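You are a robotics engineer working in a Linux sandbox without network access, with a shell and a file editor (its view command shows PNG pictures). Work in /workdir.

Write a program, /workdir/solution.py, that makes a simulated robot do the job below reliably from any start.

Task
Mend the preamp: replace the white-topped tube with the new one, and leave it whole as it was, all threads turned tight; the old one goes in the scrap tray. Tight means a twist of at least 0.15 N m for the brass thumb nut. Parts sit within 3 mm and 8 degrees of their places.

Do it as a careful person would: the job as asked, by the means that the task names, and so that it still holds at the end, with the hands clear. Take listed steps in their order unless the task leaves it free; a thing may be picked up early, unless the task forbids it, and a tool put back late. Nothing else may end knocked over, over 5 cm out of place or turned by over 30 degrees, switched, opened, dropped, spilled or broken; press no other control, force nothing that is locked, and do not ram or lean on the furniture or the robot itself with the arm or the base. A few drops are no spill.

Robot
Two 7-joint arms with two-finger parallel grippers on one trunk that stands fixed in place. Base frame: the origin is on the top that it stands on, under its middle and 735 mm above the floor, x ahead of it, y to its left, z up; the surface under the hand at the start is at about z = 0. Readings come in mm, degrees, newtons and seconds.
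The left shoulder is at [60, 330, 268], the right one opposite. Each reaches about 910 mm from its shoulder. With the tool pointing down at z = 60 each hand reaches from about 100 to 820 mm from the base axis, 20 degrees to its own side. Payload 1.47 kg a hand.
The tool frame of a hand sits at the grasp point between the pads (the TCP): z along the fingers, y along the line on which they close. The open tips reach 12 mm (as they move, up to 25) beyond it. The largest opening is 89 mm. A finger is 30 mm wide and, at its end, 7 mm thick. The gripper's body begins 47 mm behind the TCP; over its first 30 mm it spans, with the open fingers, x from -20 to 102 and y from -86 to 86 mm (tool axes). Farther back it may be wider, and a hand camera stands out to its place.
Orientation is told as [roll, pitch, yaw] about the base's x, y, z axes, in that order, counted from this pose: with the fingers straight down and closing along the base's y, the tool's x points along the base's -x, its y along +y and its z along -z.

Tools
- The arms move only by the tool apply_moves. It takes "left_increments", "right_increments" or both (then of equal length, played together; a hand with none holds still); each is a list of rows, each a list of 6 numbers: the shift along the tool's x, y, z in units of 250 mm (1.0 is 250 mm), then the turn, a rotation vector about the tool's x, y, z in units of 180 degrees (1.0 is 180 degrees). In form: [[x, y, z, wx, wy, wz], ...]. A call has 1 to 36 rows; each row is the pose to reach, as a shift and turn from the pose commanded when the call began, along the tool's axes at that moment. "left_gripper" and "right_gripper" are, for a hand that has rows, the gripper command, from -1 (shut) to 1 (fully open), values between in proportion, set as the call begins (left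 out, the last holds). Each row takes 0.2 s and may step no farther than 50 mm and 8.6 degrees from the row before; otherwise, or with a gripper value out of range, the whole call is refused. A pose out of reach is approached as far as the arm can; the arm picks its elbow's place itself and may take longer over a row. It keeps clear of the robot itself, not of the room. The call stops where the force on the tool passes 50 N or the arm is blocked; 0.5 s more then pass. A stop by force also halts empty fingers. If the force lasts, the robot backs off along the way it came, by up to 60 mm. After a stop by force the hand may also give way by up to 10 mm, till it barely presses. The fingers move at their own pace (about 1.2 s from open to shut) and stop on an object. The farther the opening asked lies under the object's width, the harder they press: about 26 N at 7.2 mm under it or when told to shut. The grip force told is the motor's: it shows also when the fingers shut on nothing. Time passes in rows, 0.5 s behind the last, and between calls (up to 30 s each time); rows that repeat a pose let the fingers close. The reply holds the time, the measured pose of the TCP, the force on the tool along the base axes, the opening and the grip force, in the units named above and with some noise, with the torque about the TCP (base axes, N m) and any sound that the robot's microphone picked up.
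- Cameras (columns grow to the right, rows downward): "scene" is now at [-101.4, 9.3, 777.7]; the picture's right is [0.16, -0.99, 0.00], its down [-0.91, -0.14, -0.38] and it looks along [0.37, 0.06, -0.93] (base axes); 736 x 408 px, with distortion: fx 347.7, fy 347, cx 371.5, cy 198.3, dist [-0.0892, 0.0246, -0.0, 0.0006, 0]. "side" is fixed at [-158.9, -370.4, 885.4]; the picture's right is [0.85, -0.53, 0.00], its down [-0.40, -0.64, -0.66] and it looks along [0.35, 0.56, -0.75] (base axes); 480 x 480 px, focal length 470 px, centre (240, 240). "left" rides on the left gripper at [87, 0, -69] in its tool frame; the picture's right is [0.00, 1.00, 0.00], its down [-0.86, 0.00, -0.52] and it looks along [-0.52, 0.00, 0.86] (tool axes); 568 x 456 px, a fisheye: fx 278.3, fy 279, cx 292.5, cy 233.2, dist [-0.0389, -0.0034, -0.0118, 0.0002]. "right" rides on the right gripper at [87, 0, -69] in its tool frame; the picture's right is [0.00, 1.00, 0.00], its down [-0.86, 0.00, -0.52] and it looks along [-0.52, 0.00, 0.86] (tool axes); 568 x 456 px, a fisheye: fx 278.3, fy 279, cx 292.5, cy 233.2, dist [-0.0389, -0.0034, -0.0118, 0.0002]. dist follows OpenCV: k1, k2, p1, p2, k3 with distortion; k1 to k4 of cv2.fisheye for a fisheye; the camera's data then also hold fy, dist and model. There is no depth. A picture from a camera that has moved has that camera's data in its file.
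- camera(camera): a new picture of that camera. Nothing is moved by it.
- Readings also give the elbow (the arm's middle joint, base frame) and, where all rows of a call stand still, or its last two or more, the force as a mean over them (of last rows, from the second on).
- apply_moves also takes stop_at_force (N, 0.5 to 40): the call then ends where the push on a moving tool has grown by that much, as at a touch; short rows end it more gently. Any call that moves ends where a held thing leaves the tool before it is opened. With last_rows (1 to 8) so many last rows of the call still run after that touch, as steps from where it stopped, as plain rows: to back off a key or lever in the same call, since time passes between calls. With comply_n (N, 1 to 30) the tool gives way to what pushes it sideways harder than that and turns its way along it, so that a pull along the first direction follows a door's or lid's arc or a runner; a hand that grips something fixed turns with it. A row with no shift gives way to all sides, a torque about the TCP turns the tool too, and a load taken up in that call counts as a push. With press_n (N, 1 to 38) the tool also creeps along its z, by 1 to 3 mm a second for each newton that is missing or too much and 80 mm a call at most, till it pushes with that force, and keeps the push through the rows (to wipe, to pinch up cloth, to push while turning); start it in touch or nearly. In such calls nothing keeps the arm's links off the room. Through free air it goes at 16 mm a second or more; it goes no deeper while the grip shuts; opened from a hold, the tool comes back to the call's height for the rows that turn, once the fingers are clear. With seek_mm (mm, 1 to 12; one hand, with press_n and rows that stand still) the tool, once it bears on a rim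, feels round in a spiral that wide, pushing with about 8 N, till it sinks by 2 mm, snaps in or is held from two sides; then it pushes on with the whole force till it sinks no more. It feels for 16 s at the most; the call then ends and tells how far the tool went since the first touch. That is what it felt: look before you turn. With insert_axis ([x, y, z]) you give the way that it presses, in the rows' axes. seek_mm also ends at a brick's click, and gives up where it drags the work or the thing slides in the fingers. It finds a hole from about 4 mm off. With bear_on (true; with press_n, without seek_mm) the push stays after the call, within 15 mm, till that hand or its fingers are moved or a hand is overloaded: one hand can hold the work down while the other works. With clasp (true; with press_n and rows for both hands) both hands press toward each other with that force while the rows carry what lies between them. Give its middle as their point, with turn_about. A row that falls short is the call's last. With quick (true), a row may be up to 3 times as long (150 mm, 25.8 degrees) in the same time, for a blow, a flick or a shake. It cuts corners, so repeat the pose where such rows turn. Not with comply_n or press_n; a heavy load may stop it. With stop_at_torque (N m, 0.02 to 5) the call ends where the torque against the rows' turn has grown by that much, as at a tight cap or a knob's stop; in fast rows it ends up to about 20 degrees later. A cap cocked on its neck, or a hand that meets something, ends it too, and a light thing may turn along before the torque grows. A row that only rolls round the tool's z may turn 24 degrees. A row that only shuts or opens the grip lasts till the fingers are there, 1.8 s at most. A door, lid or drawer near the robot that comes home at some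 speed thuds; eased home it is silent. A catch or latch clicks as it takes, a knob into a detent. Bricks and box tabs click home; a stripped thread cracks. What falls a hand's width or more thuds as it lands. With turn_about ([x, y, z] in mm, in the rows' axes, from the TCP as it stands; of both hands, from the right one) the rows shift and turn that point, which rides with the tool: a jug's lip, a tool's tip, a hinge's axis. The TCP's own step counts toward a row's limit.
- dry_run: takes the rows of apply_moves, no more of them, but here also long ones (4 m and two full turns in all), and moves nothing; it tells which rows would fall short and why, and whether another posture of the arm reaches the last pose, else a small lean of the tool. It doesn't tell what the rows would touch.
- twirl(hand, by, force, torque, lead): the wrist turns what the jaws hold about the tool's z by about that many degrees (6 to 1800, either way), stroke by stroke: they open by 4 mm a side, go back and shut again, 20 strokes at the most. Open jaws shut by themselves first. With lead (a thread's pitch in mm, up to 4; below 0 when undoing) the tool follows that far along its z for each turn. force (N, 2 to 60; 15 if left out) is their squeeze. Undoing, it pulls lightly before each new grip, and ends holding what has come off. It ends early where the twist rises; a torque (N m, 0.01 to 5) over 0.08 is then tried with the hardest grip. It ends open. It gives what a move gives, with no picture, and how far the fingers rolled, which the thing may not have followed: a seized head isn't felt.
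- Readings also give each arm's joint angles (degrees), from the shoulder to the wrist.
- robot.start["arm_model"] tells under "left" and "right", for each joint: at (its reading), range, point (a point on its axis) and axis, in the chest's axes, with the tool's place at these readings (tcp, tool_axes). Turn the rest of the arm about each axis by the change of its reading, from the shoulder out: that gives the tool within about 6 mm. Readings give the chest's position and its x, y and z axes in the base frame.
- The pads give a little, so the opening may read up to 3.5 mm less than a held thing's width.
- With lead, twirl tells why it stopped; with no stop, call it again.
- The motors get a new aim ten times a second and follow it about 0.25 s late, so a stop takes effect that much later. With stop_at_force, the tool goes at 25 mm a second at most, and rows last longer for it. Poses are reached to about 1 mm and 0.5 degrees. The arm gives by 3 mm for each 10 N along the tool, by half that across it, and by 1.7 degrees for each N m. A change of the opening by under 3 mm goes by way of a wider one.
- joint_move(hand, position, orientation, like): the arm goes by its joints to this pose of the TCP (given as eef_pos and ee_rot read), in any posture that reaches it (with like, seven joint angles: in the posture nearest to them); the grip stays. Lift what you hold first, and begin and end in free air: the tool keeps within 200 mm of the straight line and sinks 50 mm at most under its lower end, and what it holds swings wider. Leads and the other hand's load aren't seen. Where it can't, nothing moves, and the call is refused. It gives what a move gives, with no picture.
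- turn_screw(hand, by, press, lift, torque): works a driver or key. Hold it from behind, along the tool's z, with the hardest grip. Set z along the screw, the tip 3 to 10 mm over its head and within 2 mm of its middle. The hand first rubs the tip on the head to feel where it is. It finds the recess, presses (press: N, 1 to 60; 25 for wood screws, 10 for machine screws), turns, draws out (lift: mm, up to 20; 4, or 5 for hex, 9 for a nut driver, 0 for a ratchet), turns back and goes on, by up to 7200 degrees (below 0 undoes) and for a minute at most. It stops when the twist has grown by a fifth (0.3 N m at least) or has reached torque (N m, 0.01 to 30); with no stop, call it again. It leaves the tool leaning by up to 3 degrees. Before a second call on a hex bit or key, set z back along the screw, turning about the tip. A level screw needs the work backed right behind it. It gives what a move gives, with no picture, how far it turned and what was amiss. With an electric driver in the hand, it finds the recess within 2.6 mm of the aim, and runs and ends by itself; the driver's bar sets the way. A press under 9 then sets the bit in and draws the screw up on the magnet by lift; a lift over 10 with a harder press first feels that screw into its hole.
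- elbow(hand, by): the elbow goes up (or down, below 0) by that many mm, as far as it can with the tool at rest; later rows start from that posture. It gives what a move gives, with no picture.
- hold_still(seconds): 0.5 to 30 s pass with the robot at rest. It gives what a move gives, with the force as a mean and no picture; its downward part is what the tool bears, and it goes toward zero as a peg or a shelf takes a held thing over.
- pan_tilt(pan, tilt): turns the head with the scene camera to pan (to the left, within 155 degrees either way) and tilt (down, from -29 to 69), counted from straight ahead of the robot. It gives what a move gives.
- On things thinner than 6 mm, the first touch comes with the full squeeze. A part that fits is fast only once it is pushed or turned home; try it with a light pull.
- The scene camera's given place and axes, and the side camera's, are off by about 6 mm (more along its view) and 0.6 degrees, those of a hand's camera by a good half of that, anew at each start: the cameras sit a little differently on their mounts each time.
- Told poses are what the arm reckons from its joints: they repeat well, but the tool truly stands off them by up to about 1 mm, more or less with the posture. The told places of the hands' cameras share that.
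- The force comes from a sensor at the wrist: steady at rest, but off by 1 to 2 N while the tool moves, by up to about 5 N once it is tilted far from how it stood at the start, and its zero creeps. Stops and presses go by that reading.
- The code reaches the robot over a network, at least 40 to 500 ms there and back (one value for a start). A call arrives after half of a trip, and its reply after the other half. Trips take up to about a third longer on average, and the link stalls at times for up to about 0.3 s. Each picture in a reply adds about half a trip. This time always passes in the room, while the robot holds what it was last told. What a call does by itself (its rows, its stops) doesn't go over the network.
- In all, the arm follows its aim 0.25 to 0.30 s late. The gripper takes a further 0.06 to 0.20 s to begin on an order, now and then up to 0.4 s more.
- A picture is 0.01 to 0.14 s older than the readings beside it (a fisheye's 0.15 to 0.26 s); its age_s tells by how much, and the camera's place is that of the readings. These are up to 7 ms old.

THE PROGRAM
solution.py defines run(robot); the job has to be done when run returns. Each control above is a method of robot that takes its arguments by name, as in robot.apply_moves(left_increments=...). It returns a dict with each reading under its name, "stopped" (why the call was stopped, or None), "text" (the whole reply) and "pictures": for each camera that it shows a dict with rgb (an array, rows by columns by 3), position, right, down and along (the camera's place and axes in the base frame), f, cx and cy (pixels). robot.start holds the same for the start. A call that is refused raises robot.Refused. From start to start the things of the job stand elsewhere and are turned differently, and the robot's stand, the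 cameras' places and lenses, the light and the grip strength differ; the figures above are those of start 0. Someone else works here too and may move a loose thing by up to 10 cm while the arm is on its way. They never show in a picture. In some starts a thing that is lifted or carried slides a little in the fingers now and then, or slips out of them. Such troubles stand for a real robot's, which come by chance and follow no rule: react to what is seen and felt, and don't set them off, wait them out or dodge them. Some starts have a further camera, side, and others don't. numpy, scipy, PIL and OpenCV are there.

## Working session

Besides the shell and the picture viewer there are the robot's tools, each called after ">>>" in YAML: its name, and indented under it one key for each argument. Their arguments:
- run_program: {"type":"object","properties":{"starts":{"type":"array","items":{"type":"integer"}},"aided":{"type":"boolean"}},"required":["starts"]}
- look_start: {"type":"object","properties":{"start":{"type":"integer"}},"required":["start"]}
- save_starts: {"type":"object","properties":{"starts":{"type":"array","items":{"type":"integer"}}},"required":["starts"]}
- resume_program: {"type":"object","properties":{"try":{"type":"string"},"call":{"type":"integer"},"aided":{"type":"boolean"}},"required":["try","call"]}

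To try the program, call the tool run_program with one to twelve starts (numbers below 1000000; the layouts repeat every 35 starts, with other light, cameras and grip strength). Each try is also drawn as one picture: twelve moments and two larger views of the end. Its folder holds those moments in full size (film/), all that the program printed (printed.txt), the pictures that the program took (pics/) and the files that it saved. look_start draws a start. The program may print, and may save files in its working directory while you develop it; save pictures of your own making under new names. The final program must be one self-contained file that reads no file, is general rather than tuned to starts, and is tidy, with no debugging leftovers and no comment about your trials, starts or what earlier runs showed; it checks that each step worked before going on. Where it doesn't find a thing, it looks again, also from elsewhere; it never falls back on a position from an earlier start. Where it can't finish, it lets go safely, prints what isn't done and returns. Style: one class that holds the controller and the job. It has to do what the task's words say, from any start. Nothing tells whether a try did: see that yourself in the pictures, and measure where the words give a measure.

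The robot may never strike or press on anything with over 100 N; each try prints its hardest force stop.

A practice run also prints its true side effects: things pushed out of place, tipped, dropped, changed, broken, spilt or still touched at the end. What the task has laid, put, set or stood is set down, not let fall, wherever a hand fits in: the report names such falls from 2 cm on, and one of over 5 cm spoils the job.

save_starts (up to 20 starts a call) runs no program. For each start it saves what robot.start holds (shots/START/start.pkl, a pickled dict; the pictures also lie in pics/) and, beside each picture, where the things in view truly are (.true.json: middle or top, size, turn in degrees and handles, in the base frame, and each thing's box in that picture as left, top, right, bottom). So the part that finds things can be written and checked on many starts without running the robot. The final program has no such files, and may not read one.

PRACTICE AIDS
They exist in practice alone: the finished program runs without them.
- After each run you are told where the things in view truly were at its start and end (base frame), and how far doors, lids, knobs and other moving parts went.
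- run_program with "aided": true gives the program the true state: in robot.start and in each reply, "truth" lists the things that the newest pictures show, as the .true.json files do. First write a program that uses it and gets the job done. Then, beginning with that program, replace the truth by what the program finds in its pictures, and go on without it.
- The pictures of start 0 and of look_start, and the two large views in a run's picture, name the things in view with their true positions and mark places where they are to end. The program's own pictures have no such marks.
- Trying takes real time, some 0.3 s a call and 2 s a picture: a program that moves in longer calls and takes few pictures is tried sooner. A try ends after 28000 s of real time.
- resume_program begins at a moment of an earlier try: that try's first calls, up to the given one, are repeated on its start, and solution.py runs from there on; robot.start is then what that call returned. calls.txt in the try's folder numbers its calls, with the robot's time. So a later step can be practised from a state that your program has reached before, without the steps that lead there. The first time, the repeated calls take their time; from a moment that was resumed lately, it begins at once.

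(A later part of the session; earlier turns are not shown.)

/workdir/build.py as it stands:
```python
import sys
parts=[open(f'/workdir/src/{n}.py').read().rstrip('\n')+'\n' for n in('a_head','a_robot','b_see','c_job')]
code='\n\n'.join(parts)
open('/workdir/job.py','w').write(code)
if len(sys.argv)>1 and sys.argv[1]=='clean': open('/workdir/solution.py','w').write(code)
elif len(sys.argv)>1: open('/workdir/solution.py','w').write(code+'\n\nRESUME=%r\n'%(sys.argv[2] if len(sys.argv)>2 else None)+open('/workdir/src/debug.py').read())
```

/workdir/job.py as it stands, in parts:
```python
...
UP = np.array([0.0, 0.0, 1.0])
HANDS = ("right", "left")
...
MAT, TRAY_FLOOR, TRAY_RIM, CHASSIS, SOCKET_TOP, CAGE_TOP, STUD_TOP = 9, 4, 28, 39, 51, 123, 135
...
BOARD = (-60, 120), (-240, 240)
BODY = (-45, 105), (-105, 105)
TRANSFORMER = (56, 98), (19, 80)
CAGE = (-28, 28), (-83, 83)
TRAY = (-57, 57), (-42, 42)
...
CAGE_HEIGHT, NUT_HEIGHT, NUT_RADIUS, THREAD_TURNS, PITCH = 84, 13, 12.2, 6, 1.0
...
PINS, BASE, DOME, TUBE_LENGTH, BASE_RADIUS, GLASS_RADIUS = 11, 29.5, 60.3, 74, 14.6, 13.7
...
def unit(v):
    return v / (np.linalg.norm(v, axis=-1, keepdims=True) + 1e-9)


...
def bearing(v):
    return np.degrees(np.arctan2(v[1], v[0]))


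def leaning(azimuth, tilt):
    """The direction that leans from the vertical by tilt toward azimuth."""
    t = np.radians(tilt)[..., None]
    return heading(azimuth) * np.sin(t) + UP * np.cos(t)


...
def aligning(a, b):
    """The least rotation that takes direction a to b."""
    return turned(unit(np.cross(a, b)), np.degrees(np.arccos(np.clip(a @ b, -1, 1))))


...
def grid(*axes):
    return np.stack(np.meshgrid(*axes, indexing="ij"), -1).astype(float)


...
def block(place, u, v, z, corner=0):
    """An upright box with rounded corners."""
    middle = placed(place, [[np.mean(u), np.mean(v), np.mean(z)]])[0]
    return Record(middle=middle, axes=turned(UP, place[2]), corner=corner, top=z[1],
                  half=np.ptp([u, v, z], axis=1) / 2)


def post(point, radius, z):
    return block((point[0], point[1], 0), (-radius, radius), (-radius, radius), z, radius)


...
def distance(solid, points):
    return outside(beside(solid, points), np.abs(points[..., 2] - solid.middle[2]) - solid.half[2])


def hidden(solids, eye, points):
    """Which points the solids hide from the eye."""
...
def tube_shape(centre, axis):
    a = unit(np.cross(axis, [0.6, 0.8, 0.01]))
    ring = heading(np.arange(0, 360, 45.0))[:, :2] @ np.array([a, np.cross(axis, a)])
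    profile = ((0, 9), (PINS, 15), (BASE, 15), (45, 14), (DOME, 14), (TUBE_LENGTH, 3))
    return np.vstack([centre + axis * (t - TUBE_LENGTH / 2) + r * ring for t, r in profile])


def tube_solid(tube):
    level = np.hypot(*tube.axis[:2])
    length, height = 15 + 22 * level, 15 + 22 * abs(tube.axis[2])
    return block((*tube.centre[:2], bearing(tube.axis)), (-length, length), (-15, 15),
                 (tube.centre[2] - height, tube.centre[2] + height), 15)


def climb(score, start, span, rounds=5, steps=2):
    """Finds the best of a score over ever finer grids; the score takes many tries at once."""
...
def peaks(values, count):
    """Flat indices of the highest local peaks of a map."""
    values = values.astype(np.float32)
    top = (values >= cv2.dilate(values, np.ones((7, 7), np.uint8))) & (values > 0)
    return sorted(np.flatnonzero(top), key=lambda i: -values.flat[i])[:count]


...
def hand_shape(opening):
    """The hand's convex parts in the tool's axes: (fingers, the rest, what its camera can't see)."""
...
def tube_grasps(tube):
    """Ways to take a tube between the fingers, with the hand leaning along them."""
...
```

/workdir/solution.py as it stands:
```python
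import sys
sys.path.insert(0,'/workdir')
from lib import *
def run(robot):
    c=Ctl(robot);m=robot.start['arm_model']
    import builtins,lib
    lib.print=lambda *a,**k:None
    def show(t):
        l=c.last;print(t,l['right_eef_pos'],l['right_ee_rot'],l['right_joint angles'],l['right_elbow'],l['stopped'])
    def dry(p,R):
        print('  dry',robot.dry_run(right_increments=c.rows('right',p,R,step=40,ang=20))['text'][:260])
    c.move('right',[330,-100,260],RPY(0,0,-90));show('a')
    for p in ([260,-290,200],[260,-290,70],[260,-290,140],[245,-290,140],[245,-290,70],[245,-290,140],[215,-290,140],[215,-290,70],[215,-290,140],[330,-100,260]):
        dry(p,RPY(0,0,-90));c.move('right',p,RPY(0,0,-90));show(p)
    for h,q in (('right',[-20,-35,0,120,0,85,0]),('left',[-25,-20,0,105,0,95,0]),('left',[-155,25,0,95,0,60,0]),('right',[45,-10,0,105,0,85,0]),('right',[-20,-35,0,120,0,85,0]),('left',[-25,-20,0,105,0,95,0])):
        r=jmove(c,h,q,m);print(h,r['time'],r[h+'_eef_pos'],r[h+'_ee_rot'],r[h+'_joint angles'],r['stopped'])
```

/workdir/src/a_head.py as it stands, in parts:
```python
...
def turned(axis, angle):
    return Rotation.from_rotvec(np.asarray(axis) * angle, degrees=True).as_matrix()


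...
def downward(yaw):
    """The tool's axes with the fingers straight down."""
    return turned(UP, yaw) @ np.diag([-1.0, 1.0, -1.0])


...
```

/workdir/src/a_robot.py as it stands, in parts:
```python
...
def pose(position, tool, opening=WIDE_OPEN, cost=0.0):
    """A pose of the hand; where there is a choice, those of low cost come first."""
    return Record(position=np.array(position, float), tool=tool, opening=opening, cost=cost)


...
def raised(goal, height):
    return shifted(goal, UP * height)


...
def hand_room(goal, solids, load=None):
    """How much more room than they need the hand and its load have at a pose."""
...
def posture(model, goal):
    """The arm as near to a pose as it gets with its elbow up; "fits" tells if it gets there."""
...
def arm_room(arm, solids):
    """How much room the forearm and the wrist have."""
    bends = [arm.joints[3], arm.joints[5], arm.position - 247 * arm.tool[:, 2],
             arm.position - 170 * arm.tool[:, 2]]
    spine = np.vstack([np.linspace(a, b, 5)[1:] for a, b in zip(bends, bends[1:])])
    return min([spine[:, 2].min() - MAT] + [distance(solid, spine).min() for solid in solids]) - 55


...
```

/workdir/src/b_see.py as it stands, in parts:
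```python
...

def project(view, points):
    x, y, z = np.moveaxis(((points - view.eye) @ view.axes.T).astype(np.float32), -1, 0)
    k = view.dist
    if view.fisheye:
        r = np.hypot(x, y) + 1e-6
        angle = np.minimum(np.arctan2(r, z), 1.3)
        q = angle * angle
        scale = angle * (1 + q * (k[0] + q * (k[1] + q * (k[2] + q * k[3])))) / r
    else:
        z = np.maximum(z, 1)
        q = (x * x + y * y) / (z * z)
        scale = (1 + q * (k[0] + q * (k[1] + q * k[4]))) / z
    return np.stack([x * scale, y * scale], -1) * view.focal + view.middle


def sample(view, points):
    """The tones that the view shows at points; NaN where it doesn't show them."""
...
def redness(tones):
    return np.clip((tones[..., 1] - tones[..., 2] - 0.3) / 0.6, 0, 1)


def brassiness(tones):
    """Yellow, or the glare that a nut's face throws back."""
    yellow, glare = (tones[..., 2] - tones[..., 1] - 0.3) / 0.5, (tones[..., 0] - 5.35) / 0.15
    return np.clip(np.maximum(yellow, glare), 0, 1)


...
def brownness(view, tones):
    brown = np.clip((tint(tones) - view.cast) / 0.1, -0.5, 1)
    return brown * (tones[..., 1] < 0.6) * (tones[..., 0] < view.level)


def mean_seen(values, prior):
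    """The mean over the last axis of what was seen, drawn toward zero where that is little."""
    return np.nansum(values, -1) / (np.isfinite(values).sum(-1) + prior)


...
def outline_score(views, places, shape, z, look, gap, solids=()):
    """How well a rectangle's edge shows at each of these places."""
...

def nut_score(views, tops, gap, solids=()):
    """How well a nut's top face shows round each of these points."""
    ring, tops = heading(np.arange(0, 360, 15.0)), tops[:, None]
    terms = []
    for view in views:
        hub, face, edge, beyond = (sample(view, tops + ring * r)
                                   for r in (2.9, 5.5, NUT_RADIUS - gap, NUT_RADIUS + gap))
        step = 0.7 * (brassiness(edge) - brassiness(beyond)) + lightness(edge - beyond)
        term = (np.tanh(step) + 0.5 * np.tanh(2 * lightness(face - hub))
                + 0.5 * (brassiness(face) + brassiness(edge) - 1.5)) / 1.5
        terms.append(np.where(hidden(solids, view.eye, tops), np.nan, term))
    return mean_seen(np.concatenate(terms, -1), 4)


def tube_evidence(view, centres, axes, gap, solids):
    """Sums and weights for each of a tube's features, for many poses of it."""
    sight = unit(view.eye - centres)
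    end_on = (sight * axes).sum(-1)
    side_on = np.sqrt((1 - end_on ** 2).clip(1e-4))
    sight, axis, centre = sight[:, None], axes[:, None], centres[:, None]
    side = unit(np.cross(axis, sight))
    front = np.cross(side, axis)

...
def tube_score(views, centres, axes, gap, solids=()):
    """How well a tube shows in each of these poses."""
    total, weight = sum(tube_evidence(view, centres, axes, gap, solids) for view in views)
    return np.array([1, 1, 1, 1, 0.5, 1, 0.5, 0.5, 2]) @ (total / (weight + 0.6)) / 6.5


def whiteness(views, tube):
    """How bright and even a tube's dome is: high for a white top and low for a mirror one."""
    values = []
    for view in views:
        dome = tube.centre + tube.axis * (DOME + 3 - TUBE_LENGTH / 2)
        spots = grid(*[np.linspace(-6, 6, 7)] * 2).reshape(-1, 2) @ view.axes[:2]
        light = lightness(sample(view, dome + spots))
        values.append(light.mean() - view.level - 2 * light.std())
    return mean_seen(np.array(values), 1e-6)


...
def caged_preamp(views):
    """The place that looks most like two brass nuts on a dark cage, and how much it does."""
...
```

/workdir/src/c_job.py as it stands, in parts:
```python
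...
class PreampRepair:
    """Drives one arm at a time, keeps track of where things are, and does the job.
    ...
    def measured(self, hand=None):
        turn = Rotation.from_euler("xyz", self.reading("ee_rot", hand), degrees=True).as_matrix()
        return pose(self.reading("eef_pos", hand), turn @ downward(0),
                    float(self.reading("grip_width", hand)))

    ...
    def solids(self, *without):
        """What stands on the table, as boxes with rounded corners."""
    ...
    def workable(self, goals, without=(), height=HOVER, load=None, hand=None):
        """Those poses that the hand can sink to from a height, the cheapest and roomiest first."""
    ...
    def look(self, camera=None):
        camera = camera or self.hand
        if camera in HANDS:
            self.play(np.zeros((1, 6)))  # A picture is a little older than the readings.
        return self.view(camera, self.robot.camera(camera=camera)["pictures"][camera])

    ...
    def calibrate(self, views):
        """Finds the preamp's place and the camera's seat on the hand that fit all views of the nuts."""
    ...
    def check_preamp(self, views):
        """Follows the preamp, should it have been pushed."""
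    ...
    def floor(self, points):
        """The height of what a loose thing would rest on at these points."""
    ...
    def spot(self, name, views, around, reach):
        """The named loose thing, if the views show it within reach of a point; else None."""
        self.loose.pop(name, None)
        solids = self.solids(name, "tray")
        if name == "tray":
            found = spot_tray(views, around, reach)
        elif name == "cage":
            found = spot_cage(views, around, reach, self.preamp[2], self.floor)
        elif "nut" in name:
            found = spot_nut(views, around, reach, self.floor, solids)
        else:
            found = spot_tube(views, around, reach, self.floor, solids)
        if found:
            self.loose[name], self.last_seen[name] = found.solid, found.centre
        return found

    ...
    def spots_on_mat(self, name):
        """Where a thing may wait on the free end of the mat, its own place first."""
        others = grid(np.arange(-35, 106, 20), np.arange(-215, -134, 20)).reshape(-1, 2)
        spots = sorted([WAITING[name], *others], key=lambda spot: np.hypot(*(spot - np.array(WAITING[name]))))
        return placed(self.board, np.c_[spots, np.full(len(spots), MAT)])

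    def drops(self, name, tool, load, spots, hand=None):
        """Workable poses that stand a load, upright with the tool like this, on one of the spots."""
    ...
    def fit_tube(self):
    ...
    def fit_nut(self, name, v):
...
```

```bash
cd /workdir && python3 - <<'E'
s=open('src/b_see.py').read()
s=s.replace('''def project(view, points):''','''def blank_hand(view, hand):
    """Blanks what a hand's camera shows of that hand, and the lens's dark border."""
    blank = np.ones(view.tones.shape[:2], np.uint8)
    cv2.circle(blank, view.middle.astype(int).tolist(), int(view.focal[0] * 1.01), 0, -1)
    fingers, body, _ = hand_shape(hand.opening)
    for part in fingers + body:
        pixels = project(view, hand.position + part @ hand.tool.T)
        cv2.fillConvexPoly(blank, cv2.convexHull(pixels.astype(np.int32)), 1)
    view.tones[cv2.dilate(blank, np.ones((9, 9), np.uint8)) > 0] = np.nan


def project(view, points):''')
s=s.replace('''def nut_score(''','''def cage_score(views, places, top, gap):
    return outline_score(views, places, CAGE, top, darkness, gap)


def preamp_score(views, places, gap, caged, solids):
    body = outline_score(views, places, BODY, CHASSIS, lightness, gap, solids)
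    if caged:
        return (body + 2 * cage_score(views, places, CAGE_TOP, gap)) / 3
    return (2 * body + outline_score(views, places, TRANSFORMER, 76, darkness, gap)) / 3


def fit_place(score, place, span):
    """The place within a span of a given one that scores best, and its score."""
    tries = place + grid(*[np.arange(-(s // 3) * 3, s + 1, 3) for s in span]).reshape(-1, 3)
    values = np.concatenate([score(tries[i:i + 2000], 3) for i in range(0, len(tries), 2000)])
    return climb(lambda places: score(places, 1), tries[values.argmax()], (2.4, 2.4, 2))


def nut_score(''')
s=s.replace('''def tube_evidence(''','''def fit_nut(views, top, span, solids=()):
    """The middle of a nut's top within a span of a given point, and its score."""
    top, _ = climb(lambda tops: nut_score(views, tops, 3, solids), top, span, 1, 6)
    return climb(lambda tops: nut_score(views, tops, 0.8, solids), top, np.minimum(span, 2.5), 6)


def tube_evidence(''')
s=s.replace('''def whiteness(''','''def fit_tube(views, tube, span, solids=()):
    """The centre of a tube of known axis within a span of the given one, and its score."""
    def score(gap):
        return lambda centres: tube_score(views, centres, np.tile(tube.axis, (len(centres), 1)), gap, solids)

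    centre, _ = climb(score(2), tube.centre, span, 1, 3)
    return climb(score(1), centre, np.minimum(span, 1.5), 4)


def whiteness(''')
s+='''

def patch(around, reach, spacing, z=0):
    """A square of points round a spot, as far as it lies over the table."""
    low, high = np.maximum(around[:2] - reach, (50, -450)), np.minimum(around[:2] + reach, (520, 750))
    return grid(*[np.arange(a, max(b, a + 1), spacing) for a, b in zip(low, high)], [z])[:, :, 0]


def free_of(solids, points, room):
    return np.min([distance(solid, points) for solid in solids], 0) > room


def spot_tray(views, around, reach):
    plane = patch(around, reach + 60, 3, TRAY_RIM / 2)
    red = mean_seen(np.stack([redness(sample(view, plane)) for view in views], -1), 0.01)
    red = cv2.morphologyEx(np.uint8(red > 0.45), cv2.MORPH_CLOSE, np.ones((5, 5), np.uint8))
    red = cv2.morphologyEx(red, cv2.MORPH_OPEN, np.ones((5, 5), np.uint8))
    count, labels = cv2.connectedComponents(red)
    fits = []
    for label in range(1, count):
        points = plane[labels == label][:, :2].astype(np.float32)
        middle, size, turn = cv2.minAreaRect(points)
        if 400 < len(points) < 2500:
            fits += [fit_place(lambda places, gap: outline_score(views, places, TRAY, TRAY_RIM, redness, gap + 1),
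                               np.r_[middle, turn + quarter], (18, 18, 12)) for quarter in (0, 90)]
    place, score = max(fits, key=lambda fit: fit[1], default=(None, 0))
    if score > 0.3:
        return Record(centre=np.r_[place[:2], TRAY_RIM], solid=block(place, *TRAY, (0, TRAY_RIM), 10))
    return None


def spot_cage(views, around, reach, turn, floor):
    fits = []
    for ground in (0, MAT):
        top = ground + CAGE_HEIGHT
        place, score = fit_place(lambda places, gap: cage_score(views, places, top, gap),
                                 np.r_[around[:2], turn], (min(reach, 150),) * 2 + (min(reach / 4, 45),))
        if floor(np.r_[place[:2], 0]) == ground and score > 0.45:
            fits.append(Record(centre=np.r_[place[:2], top], place=place, score=score,
                               solid=block(place, *CAGE, (ground, top))))
    return max(fits, key=lambda fit: fit.score, default=None)


def spot_nut(views, around, reach, floor, solids):
    tops = patch(around, reach, 2.5)
    tops[..., 2] = floor(tops) + NUT_HEIGHT
    brass = mean_seen(np.stack([brassiness(sample(view, tops)) for view in views], -1), 0.5)
    seeds = peaks(cv2.blur(brass, (7, 7)) * free_of(solids, tops, 6), 6)
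    fits = [fit_nut(views, tops.reshape(-1, 3)[seed], (8, 8, 0), solids) for seed in seeds]
    fits = [(top, score) for top, score in fits if score > 0.4 and free_of(solids, top, 6)]
    if fits:
        top, _ = max(fits, key=lambda fit: fit[1])
        return Record(centre=top, solid=post(top, 13, (top[2] - NUT_HEIGHT, top[2])))
    return None


def spot_tube(views, around, reach, floor, solids):
    """A tube that stands, leans or lies."""
    def resting(poses):
        """Centres and axes for rows of x, y, azimuth and tilt."""
        axes = leaning(poses[:, 2], poses[:, 3].clip(0, 92))
        centres = poses[:, :3] * [1, 1, 0]
        height = TUBE_LENGTH / 2 * axes[:, 2] + 6.5 * np.hypot(axes[:, 0], axes[:, 1])
        return centres + UP * (floor(centres - 25 * axes) + height.clip(14))[:, None], axes

    def score(poses, gap):
        centres, axes = resting(poses)
        return tube_score(views, centres, axes, gap, solids) * free_of(solids, centres, 6)

    def refined(start):
        span = np.array([4, 4, 10, 12]) * [1, 1, start[3] > 0, start[3] > 0]
        best, _ = climb(partial(score, gap=2.2), start, span, 2)
        if 0 < best[3] < 20:
            return refined(best * [1, 1, 0, 0])
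        return climb(partial(score, gap=1.2), best, span * 0.4, 4)

    plane = patch(around, reach, 4)
    spots = plane.reshape(-1, 3)
    standing = np.c_[spots, np.zeros(len(spots))]
    values = np.concatenate([score(standing[i:i + 4000], 2.5) for i in range(0, len(spots), 4000)])
    seeds = [standing[i] for i in peaks(values.reshape(plane.shape[:2]), 3)]
    bases = plane + UP * (floor(plane) + 18)[..., None]
    brown = [np.where(hidden(solids, view.eye, bases), np.nan, brownness(view, sample(view, bases)))
             for view in views]
    brown = cv2.blur(mean_seen(np.stack(brown, -1), 1), (4, 4)) * free_of(solids, bases, 0)
    tilted = grid(*[np.arange(-8, 9, 4)] * 2, np.arange(0, 360, 15), [35, 55, 73, 91]).reshape(-1, 4)
    tilted[:, :2] += 17 * leaning(tilted[:, 2], tilted[:, 3])[:, :2]
    tries = [tilted + standing[i] for i in peaks(brown, 6)]
    tries = [(poses, score(poses, 3)) for poses in tries]
    seeds += [poses[values.argmax()] for poses, values in sorted(tries, key=lambda t: -t[1].max())[:3]]
    best, value = max(map(refined, seeds), key=lambda fit: fit[1], default=(None, 0))
    if value < 0.22:
        return None
    (centre,), (axis,) = resting(best[None])
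    tube = Record(centre=centre, axis=axis, score=value)
    tube.solid = tube_solid(tube)
    return tube
'''
open('src/b_see.py','w').write(s)
c=open('src/c_job.py').read()
c=c.replace('''        solids = self.solids(name, "tray")
        view = self.look()
        centre, score = climb(lambda c: tube_score([view], c, np.tile(tube.axis, (len(c), 1)), 1.5, solids),
                              tube.centre, (2, 2, 0), 2)
        if score < 0.12:
''','''        _, score = fit_tube([self.look()], tube, (2, 2, 0), self.solids(name, "tray"))
        if score < 0.12:
''')
open('src/c_job.py','w').write(c)
E
cat > off.py <<'E'
"offline helpers on top of job.py"
import pickle,glob,json,time,numpy as np,cv2
from job import *
np.set_printoptions(precision=2,suppress=True,linewidth=200)
class Fake:
    class Refused(Exception): pass
    def __init__(s,start): s.start=start
def fresh(s): return PreampRepair(Fake(pickle.load(open(f'/workdir/shots/{s%35}/start.pkl','rb'))))
def load(j,f,hand='right'):
    p=pickle.load(open(f,'rb'));j.readings.update(p['state']);v=j.view(hand,p);v.rgb=p['rgb'];v.truth=p.get('truth');v.hand=j.measured(hand) if hand in HANDS else None;return v
def truth(s):
    T={}
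    for f in glob.glob(f'/workdir/shots/{s%35}/pics/*.true.json'):
        for t in json.load(open(f))['things']: T[(t['name'],str(t.get('centre',t.get('top'))))]=t
    return list(T.values())
def get(T,name): return [t for t in T if t['name']==name]
S12=[0,1,2,6,10,11,13,18,19,22,24,34]
def surveyed(s):
    j=fresh(s);j.preamp,_=caged_preamp(j.first_looks);j.hand='right'
    V=[load(j,f'/workdir/runs/014_start{s}/R{k}.pkl') for k in range(5)];j.board=j.preamp;j.calibrate(V);j.board=j.preamp
    return j,V
def crop(v,P,lines=(),size=60,k=4,gain=1):
    u,w=project(v,np.array(P,float));M=np.array([[k,0,size*k/2-k*u],[0,k,size*k/2-k*w]],float)
    im=cv2.warpAffine(np.clip(v.rgb[:,:,::-1]*float(gain),0,255).astype(np.uint8),M,(int(size*k),int(size*k)),flags=cv2.INTER_CUBIC)
    for L in lines:
        for q in project(v,np.array(L,float).reshape(-1,3))@M[:,:2].T+M[:,2]:
            if np.isfinite(q).all() and abs(q).max()<1e4: cv2.circle(im,(int(round(q[0])),int(round(q[1]))),1,(0,255,0),-1)
    return im
def sheet(ims,cols,f='/workdir/v/m.png'):
    ims=list(ims)+[ims[0]*0]*(-len(ims)%cols)
    cv2.imwrite(f,np.vstack([np.hstack(ims[i:i+cols]) for i in range(0,len(ims),cols)]))
E
python3 build.py; cat > t8.py <<'E'
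from off import *
for s in S12:
    t0=time.time();j,V=surveyed(s);T=truth(s);C=get(T,'tube cage')[0]['centre'];c=np.r_[C[:2],0]
    p0=j.preamp.copy();t1=time.time()
    j.check_preamp(V[1:4]);sol=j.solids()
    b,q=fit_place(lambda p,g:outline_score(V,p,BOARD,MAT,greyness,g,sol),p0,(8,8,2))
    tall=[x for x in sol if x.top>40]
    ch,q2=fit_place(lambda p,g:preamp_score(V,p,g,False,tall),p0,(8,8,2))
    t2=time.time();tr=j.spot('tray',V,j.board,700);t3=time.time();n=j.spot('new tube',V,j.board,520);t4=time.time()
    N=[t for t in get(T,'tube') if t['centre'][2]<70][0];R=get(T,'scrap tray')[0]
    print(s,'nuts',p0-c,'caged',j.preamp-c,'open',ch-c,'%.2f'%q2,'board',b-c,'%.2f'%q,'tray',tr and (tr.centre-R['top'])[:2],'tube',n and (n.centre-N['centre'],round(float(n.score),2),round(np.degrees(np.arccos(n.axis[2]))),N['tilt']),np.diff([t0,t1,t2,t3,t4]).round())
E
python3 t8.py
```

```text
0 nuts [-0.4  -1.05 -0.1 ] caged [-0.47 -1.35  0.02] open [-1.   -1.43  0.02] 0.75 board [-0.77 -1.73  0.08] 0.24 tray [0.18 0.51] tube (array([-1.4 , -0.65,  0.  ]), 0.29, 0, 0) [0. 3. 0. 7.]
1 nuts [ 0.03 -0.17  0.06] caged [-0.12 -0.09  0.  ] open [-0.27 -0.17  0.  ] 0.73 board [-0.2  -0.47  0.13] 0.23 tray [-2.08  4.35] tube (array([-0.4 ,  1.88,  0.  ]), 0.35, 0, 0) [0. 3. 0. 9.]
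2 nuts [-0.35 -0.09 -0.06] caged [-0.28  0.13 -0.13] open [-0.58 -0.02 -0.06] 0.73 board [-0.5   0.06  0.06] 0.23 tray [1.71 8.16] tube (array([1.03, 0.43, 0.5 ]), 0.41, 53, 53) [0. 3. 0. 8.]
6 nuts [-0.4  -0.23 -0.08] caged [-0.62 -0.23 -0.33] open [-0.55 -0.23 -0.33] 0.74 board [-0.55 -0.83 -0.14] 0.24 tray [-1.2   2.77] tube None [0. 3. 0. 7.]
10 nuts [-1.15 -0.4   0.39] caged [-1.23 -0.33  0.26] open [-1.23 -0.48  0.26] 0.74 board [-0.93 -1.3   0.45] 0.24 tray [1.38 4.17] tube (array([-3.28, -0.5 , -1.  ]), 0.32, 92, 92) [0. 3. 0. 7.]
11 nuts [-0.58  0.22  0.12] caged [-0.88  0.52  0.18] open [-0.81  0.6   0.06] 0.75 board [-0.36  0.37  0.18] 0.23 tray [3.38 9.28] tube (array([-1.7 ,  0.02,  0.  ]), 0.3, 0, 0) [0. 3. 0. 7.]
13 nuts [-0.82 -1.8   0.49] caged [-1.04 -1.95  0.18] open [-0.59 -2.1   0.18] 0.72 board [-0.14 -2.1   0.24] 0.22 tray [1.06 6.54] tube (array([-1.3, -0.7,  0. ]), 0.28, 0, 0) [0. 3. 0. 7.]
18 nuts [-0.7  -0.11  0.07] caged [-0.92  0.04  0.26] open [-1.15  0.12  0.07] 0.78 board [-0.7  -0.11  0.19] 0.25 tray [0.05 7.13] tube (array([-0.62,  0.09,  0.  ]), 0.49, 90, 92) [0. 3. 0. 7.]
19 nuts [ 0.32 -0.32  0.15] caged [-0.06 -0.17  0.09] open [ 0.32 -0.09 -0.04] 0.76 board [0.84 0.51 0.09] 0.24 tray [3.25 6.93] tube (array([0.6 , 1.78, 0.  ]), 0.27, 0, 0) [0. 3. 0. 7.]
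22 nuts [-0.49 -1.18  0.15] caged [-0.57 -0.58  0.02] open [-0.42 -1.1   0.15] 0.73 board [-0.12 -1.25  0.21] 0.23 tray [-0.84  1.73] tube (array([-1.7 , -0.27,  0.  ]), 0.45, 81, 92) [0. 3. 0. 7.]
24 nuts [ 0.72 -0.46  0.28] caged [ 0.57 -0.31  0.03] open [ 1.17 -0.39  0.28] 0.62 board [ 1.4  -0.01  0.22] 0.18 tray [ 5.54 11.29] tube None [0. 3. 0. 7.]
34 nuts [ 0.12 -0.42  0.25] caged [ 0.34 -0.27  0.06] open [-0.48 -0.5   0.37] 0.79 board [-0.11 -0.5   0.37] 0.24 tray [4.08 6.11] tube (array([ 0.4 , -1.92,  0.  ]), 0.34, 0, 0) [0. 3. 0. 7.]
```

```bash
cd /workdir && cat > t9.py <<'E'
from off import *
import job
for s in (6,24,22):
    j,V=surveyed(s);T=truth(s);N=[t for t in get(T,'tube') if t['centre'][2]<70][0]
    sol=j.solids();c=np.array(N['centre'])
    az=np.arange(0,360,5.);A=leaning(az,np.full(len(az),float(N['tilt'])))
    best=max((fit_tube(V,Record(centre=c,axis=a),(3,3,2),sol)[1],z) for a,z in zip(A,az));print(s,c,best,'floor',j.floor(c-25*leaning(best[1],np.array(float(N['tilt'])))))
    plane=patch(j.board,520,4);bases=plane+UP*(j.floor(plane)+18)[...,None]
    brown=[np.where(hidden(sol,v.eye,bases),np.nan,brownness(v,sample(v,bases))) for v in V]
    brown=cv2.blur(mean_seen(np.stack(brown,-1),1),(4,4))*free_of(sol,bases,0)
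    print([(tuple(bases.reshape(-1,3)[i].astype(int).tolist()),round(float(brown.flat[i]),2)) for i in peaks(brown,12)])
E
python3 t9.py
```

```text
6 [240. 283.  35.] (np.float64(0.3821335854694966), np.float64(245.0)) floor 9
[((330, -158, 18), 0.58), ((342, -318, 18), 0.5), ((346, -330, 18), 0.5), ((346, -326, 18), 0.5), ((346, -322, 18), 0.5), ((350, -338, 18), 0.5), ((350, -334, 18), 0.5), ((350, -330, 18), 0.5), ((350, -326, 18), 0.5), ((354, -338, 18), 0.5), ((354, -334, 18), 0.5), ((354, -330, 18), 0.5)]
24 [155. 404.  14.] (np.float64(0.2851782011289016), np.float64(155.0)) floor 0
[((378, -124, 18), 0.63), ((178, -276, 18), 0.61), ((226, -268, 18), 0.58), ((214, -148, 18), 0.51), ((186, -152, 18), 0.51), ((270, -216, 18), 0.51), ((162, -160, 18), 0.5), ((358, -188, 18), 0.5), ((358, -184, 18), 0.5), ((358, -180, 18), 0.5), ((358, -176, 18), 0.5), ((358, -172, 18), 0.5)]
22 [244. 339.  23.] (np.float64(0.4083038309010438), np.float64(225.0)) floor 9
[((258, 354, 27), 0.59), ((202, -201, 18), 0.51), ((378, -237, 18), 0.5), ((382, -241, 18), 0.5), ((386, -249, 18), 0.5), ((386, -245, 18), 0.5), ((398, -281, 18), 0.5), ((398, -277, 18), 0.5), ((398, -273, 18), 0.5), ((402, -285, 18), 0.5), ((402, -281, 18), 0.5), ((402, -277, 18), 0.5)]
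```

```bash
cd /workdir && python3 - <<'E'
s=open('src/b_see.py').read()
s=s.replace('''    brown = cv2.blur(mean_seen(np.stack(brown, -1), 1), (4, 4)) * free_of(solids, bases, 0)
''','''    brown = mean_seen(np.stack(brown, -1), 1)
    brown = cv2.GaussianBlur(brown, (0, 0), 1.5) - cv2.blur(brown.clip(0), (17, 17))
    brown *= free_of(solids, bases, 0)
''')
s=s.replace("for i in peaks(brown, 6)]","for i in peaks(brown, 12)]")
open('src/b_see.py','w').write(s)
E
python3 build.py; cat > t8.py <<'E'
from off import *
import job
op=job.peaks
for s in S12:
    j,V=surveyed(s);T=truth(s);N=[t for t in get(T,'tube') if t['centre'][2]<70][0]
    def pk(v,n):
        r=op(v,n);P=patch(j.board,520,4).reshape(-1,3)
        d=[np.linalg.norm(P[i,:2]-N['centre'][:2])<28 for i in r];print('rank',d.index(True) if any(d) else None,end=' ');return r
    job.peaks=pk
    tr=j.spot('tray',V,j.board,700);n=j.spot('new tube',V,j.board,520)
    print(s,'tube',n and (n.centre-N['centre'],round(float(n.score),2),round(np.degrees(np.arccos(n.axis[2]))),N['tilt']))
    pickle.dump((j.preamp,n,tr),open(f'v/tube{s}.pkl','wb'))
E
python3 t8.py
```

```text
rank 0 rank None 0 tube (array([-1.4 , -0.65,  0.  ]), 0.29, 0, 0)
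rank 0 rank 0 1 tube (array([-0.4 ,  1.88,  0.  ]), 0.35, 0, 0)
rank 1 rank 0 2 tube (array([1.03, 0.43, 0.5 ]), 0.41, 53, 53)
rank 0 rank None 6 tube None
rank None rank 0 10 tube (array([-3.28, -0.5 , -1.  ]), 0.32, 92, 92)
rank 0 rank None 11 tube (array([-1.7 ,  0.02,  0.  ]), 0.3, 0, 0)
rank 0 rank 6 13 tube (array([-1.3, -0.7,  0. ]), 0.28, 0, 0)
rank 0 rank 0 18 tube (array([-0.62,  0.09,  0.  ]), 0.49, 90, 92)
rank 0 rank None 19 tube (array([0.6 , 1.78, 0.  ]), 0.27, 0, 0)
rank None rank 0 22 tube (array([-1.7 , -0.27,  0.  ]), 0.45, 81, 92)
rank None rank 10 24 tube (array([0.28, 0.14, 0.  ]), 0.3, 87, 92)
rank 0 rank None 34 tube (array([ 0.4 , -1.92,  0.  ]), 0.34, 0, 0)
```

```bash
cd /workdir && python3 - <<'E'
s=open('src/b_see.py').read()
s=s.replace('''    tilted[:, :2] += 17 * leaning(tilted[:, 2], tilted[:, 3])[:, :2]
    tries = [tilted + standing[i] for i in peaks(brown, 12)]
''','''    along = np.c_[leaning(tilted[:, 2], tilted[:, 3])[:, :2], np.zeros((len(tilted), 2))]
    tries = ([standing[i] + tilted + 17 * along for i in peaks(brown, 12)]
             + [seed + tilted - 15 * along for seed in seeds])
''')
open('src/b_see.py','w').write(s)
E
python3 build.py; cat > t8.py <<'E'
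from off import *
import job
for s in S12:
    T=truth(s);N=[t for t in get(T,'tube') if t['centre'][2]<70][0]
    if s==6:
        j,V=surveyed(s);tr=j.spot('tray',V,j.board,700);n=j.spot('new tube',V,j.board,520);pickle.dump((j.preamp,n,tr),open(f'v/tube{s}.pkl','wb'))
        print(n and (n.centre,n.axis,n.score))
    j=fresh(s);j.preamp,n,tr=pickle.load(open(f'v/tube{s}.pkl','rb'));j.board=j.preamp;j.loose={'tray':tr.solid,'new tube':n.solid};name='new tube'
    shape,level=tube_shape(n.centre,n.axis),unit(n.axis*[1,1,0]);spots=j.spots_on_mat(name)
    def grasps(hand,ends_on):
        for grasp in j.workable(tube_grasps(n),[name,'tray'],hand=hand):
            tool,load=aligning(n.axis,ends_on)@grasp.tool,(shape-grasp.position)@grasp.tool
            if tool[2,2]<-.45 and any(j.drops(name,tool,load,spots[:4],hand)): yield grasp
    o=f'{s} {n.centre.round()} az {bearing(n.axis):.0f}'
    for e,k in((UP,'up'),(level,'lay'))[:1+bool(level.any())]:
        for h in HANDS:
            t=time.time();g=next(grasps(h,e),None)
            o+=f' | {k} {h[0]} '+(f'c{g.cost:.0f} lean{np.degrees(np.arccos(-g.tool[2,2])):.0f} o{g.opening}' if g else '-')+f' {time.time()-t:.0f}s'
    print(o)
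E
python3 t8.py
```

```text
0 [ 86. 219.  37.] az 0 | up r c5 lean30 o45 0s | up l c7 lean30 o45 0s
1 [223. 385.  46.] az 0 | up r c2 lean15 o45 1s | up l c2 lean15 o45 1s
2 [339. 330.  37.] az -75 | up r c15 lean0 o54 0s | up l c15 lean0 o54 0s | lay r c15 lean0 o54 0s | lay l c15 lean0 o54 0s
(array([239.44, 282.81,  34.84]), array([-0.36, -0.75,  0.55]), np.float64(0.3868029864938493))
6 [239. 283.  35.] az -115 | up r - 0s | up l - 0s | lay r c18 lean15 o54 0s | lay l c25 lean45 o54 0s
10 [328. 597.  14.] az -28 | up r - 0s | up l - 2s | lay r - 0s | lay l c0 lean0 o54 0s
11 [149. 142.  37.] az 0 | up r c0 lean0 o45 0s | up l c5 lean30 o45 0s
13 [192. 336.  46.] az 0 | up r c13 lean15 o45 0s | up l c5 lean30 o45 0s
18 [208. 291.  23.] az -142 | up r - 0s | up l - 0s | lay r - 0s | lay l - 0s
19 [176. 351.  37.] az 0 | up r - 0s | up l c5 lean30 o45 0s
22 [242. 339.  23.] az -137 | up r - 0s | up l - 0s | lay r - 0s | lay l - 0s
24 [155. 404.  14.] az 158 | up r - 0s | up l - 0s | lay r c10 lean45 o54 0s | lay l - 0s
34 [212.  38.  46.] az 0 | up r c0 lean0 o45 0s | up l c0 lean0 o45 0s
```

```bash
cd /workdir && cat > t9.py <<'E'
from off import *
ims=[]
for s in (18,22,6,24,10):
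    j=fresh(s);j.preamp,n,tr=pickle.load(open(f'v/tube{s}.pkl','rb'));j.board=j.preamp;j.hand='right'
    for f,h in(('L0','left'),('R2','right')):
        ims.append(crop(load(j,f'runs/014_start{s}/{f}.pkl',h),n.centre,size=150,k=2,gain=1.3))
    sol=j.solids();R=[]
    for flip in(0,180):
      for skew in(-24,-12,0,12,24):
        for along in(20,28,36,48):
          for op in(36,42,50):
            for lean in range(-60,61,15):
                tool=downward(bearing(n.axis)+flip+skew)@turned((0,1,0),lean);f=tool[:,2]
                p=n.centre+n.axis*(along-37)-12*f
                if n.axis[2]<.42: p=p+UP*(12.8*abs(f[2])+15*abs(tool[2,0])-11)
                g=pose(p,tool,op);r=min(hand_room(raised(g,z),sol) for z in(0,35,70))
                if r>-1.5 and op>27+2+abs(skew)*.5:
                    fit=''.join(h[0] for h in HANDS if all((a:=posture(j.models[h],raised(g,z))).fits and arm_room(a,sol)>0 for z in(0,70)))
                    if fit: R.append((round(float(r),1),flip,skew,along,op,lean,fit,int(np.degrees(np.arccos(-f@n.axis)))))
    R.sort(key=lambda r:-min(r[0],6)+abs(r[2])/12);print(s,len(R),R[:7],'\n  standable',[r for r in R if r[-1]<63][:5])
sheet(ims[0::2]+ims[1::2],5)
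E
python3 t9.py
```

```text
18 36 [(1.8, 180, 0, 20, 36, 30, 'l', 119), (1.6, 0, 0, 20, 36, -15, 'r', 104), (1.6, 180, 0, 20, 36, 15, 'r', 104), (1.6, 180, 0, 28, 36, 30, 'l', 119), (1.5, 0, 0, 28, 36, -15, 'r', 104), (2.5, 180, 12, 20, 36, 30, 'l', 119), (1.3, 180, 0, 28, 36, 15, 'r', 104)] 
  standable []
22 0 [] 
  standable []
6 96 [(7.6, 0, 0, 20, 50, -30, 'l', 86), (6.3, 0, 0, 28, 36, -15, 'r', 71), (7.6, 180, 0, 20, 50, 30, 'l', 86), (5.5, 0, 0, 20, 42, -30, 'l', 86), (5.5, 180, 0, 20, 42, 30, 'l', 86), (5.2, 0, 0, 28, 42, -15, 'r', 71), (8.6, 0, -12, 20, 36, -15, 'r', 71)] 
  standable [(2.0, 0, 0, 20, 36, 0, 'r', 56), (2.0, 0, 0, 20, 42, 0, 'r', 56), (2.0, 0, 0, 20, 50, 0, 'r', 56), (2.0, 0, 12, 20, 42, 0, 'r', 56), (2.0, 0, 12, 20, 50, 0, 'r', 56)]
24 74 [(9.5, 0, 0, 36, 36, -30, 'r', 117), (9.5, 0, 0, 36, 42, -30, 'r', 117), (9.5, 0, 0, 36, 50, -30, 'r', 117), (12.4, 180, 0, 20, 36, 30, 'rl', 117), (13.6, 180, 0, 20, 42, 30, 'rl', 117), (6.6, 180, 0, 20, 42, 45, 'r', 132), (15.4, 180, 0, 20, 50, 30, 'rl', 117)] 
  standable []
10 568 [(17.7, 0, 0, 20, 36, -30, 'l', 121), (28.1, 0, 0, 20, 36, -15, 'l', 106), (30.3, 0, 0, 20, 36, 0, 'l', 91), (28.1, 0, 0, 20, 36, 15, 'l', 76), (14.7, 0, 0, 20, 36, 30, 'l', 61), (17.7, 0, 0, 20, 42, -30, 'l', 121), (28.8, 0, 0, 20, 42, -15, 'l', 106)] 
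  standable [(14.7, 0, 0, 20, 36, 30, 'l', 61), (14.7, 0, 0, 20, 42, 30, 'l', 61), (14.7, 0, 0, 20, 50, 30, 'l', 61), (6.9, 0, 0, 28, 36, 30, 'l', 61), (6.9, 0, 0, 28, 42, 30, 'l', 61)]
```

View /workdir/v/m.png

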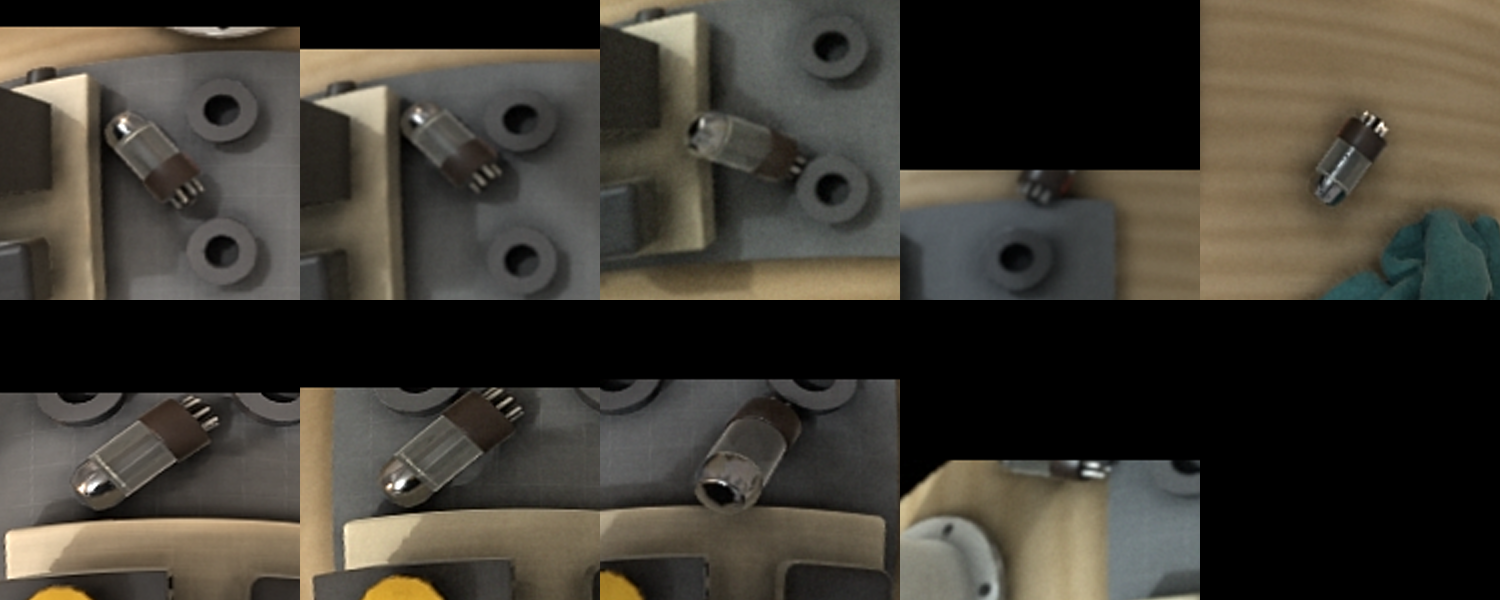

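```bash
cd /workdir && cat > t9.py <<'E'
from off import *
for s in (22,18):
  j=fresh(s);j.preamp,n,tr=pickle.load(open(f'v/tube{s}.pkl','rb'));j.board=j.preamp;j.hand='right'
  T=truth(s);N=[t for t in get(T,'tube') if t['centre'][2]<70][0];j.preamp=j.board=np.r_[get(T,'tube cage')[0]['centre'][:2],0]
  n.centre=np.array(N['centre']);n.axis=leaning(np.array(bearing(n.axis)),np.array(91.));print(s,n.centre-j.preamp,bearing(n.axis))
  for wo in ((),('cage','left nut','right nut')):
    sol=j.solids(*wo);R=[]
    for flip in(0,180):
      for skew in(-36,-24,-12,0,12,24,36):
        for along in(12,20,28,36,44,52,60):
          for op in(33+abs(skew)*.55,):
            for lean in range(-60,61,15):
                tool=downward(bearing(n.axis)+flip+skew)@turned((0,1,0),lean);f=tool[:,2]
                p=n.centre+n.axis*(along-37)-12*f
                p=p+UP*(12.8*abs(f[2])+15*abs(tool[2,0])-9)
                g=pose(p,tool,op);r=min(hand_room(raised(g,z),sol) for z in(0,35,70))
                if r>-5:
                    fit=''.join(h[0] for h in HANDS if all((a:=posture(j.models[h],raised(g,z))).fits and arm_room(a,sol)>0 for z in(0,70)))
                    k=np.argmin([hand_room(g,[x]) for x in sol])
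                    if fit: R.append((round(float(r),1),flip,skew,along,round(op),lean,fit,(sol[k].middle-j.preamp).round().astype(int).tolist()))
    R.sort(key=lambda r:-r[0]);print(wo,len(R));[print('  ',r) for r in R[:6]]
E
python3 t9.py
```

```text
22 [ -1. 139.  23.] -136.75
() 22
   (3.8, 180, 36, 44, 53, 45, 'l', [30, 0, 24])
   (3.4, 0, 36, 44, 53, -30, 'l', [30, 0, 24])
   (3.4, 180, 36, 44, 53, 30, 'l', [30, 0, 24])
   (3.0, 180, 36, 36, 53, 45, 'l', [-15, 180, 16])
   (2.4, 0, 36, 36, 53, -30, 'l', [-15, 180, 16])
   (2.4, 180, 36, 36, 53, 30, 'l', [-15, 180, 16])
('cage', 'left nut', 'right nut') 36
   (3.8, 180, 36, 44, 53, 45, 'l', [30, 0, 24])
   (3.4, 0, 36, 44, 53, -30, 'l', [30, 0, 24])
   (3.4, 180, 36, 44, 53, 30, 'l', [30, 0, 24])
   (3.0, 180, 36, 36, 53, 45, 'l', [-15, 180, 16])
   (2.4, 0, 36, 36, 53, -30, 'l', [-15, 180, 16])
   (2.4, 180, 36, 36, 53, 30, 'l', [-15, 180, 16])
18 [ 14. 141.  23.] -142.00000000000003
() 89
   (5.5, 180, 0, 12, 33, 30, 'l', [-15, 180, 16])
   (4.0, 180, 12, 12, 40, 30, 'l', [-15, 180, 16])
   (3.8, 0, 0, 12, 33, -15, 'r', [-15, 180, 16])
   (3.8, 180, 0, 12, 33, 15, 'r', [-15, 180, 16])
   (3.8, 180, 0, 20, 33, 30, 'l', [-15, 180, 16])
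   (3.2, 0, 0, 20, 33, -15, 'r', [-15, 180, 16])
('cage', 'left nut', 'right nut') 136
   (5.5, 180, 0, 12, 33, 30, 'l', [-15, 180, 16])
   (5.4, 0, -36, 12, 53, 0, 'r', [75, 180, 16])
   (5.0, 0, -24, 12, 46, 0, 'r', [-15, 180, 16])
   (4.0, 180, 12, 12, 40, 30, 'l', [-15, 180, 16])
   (3.8, 0, 0, 12, 33, -15, 'r', [-15, 180, 16])
   (3.8, 180, 0, 12, 33, 15, 'r', [-15, 180, 16])
```

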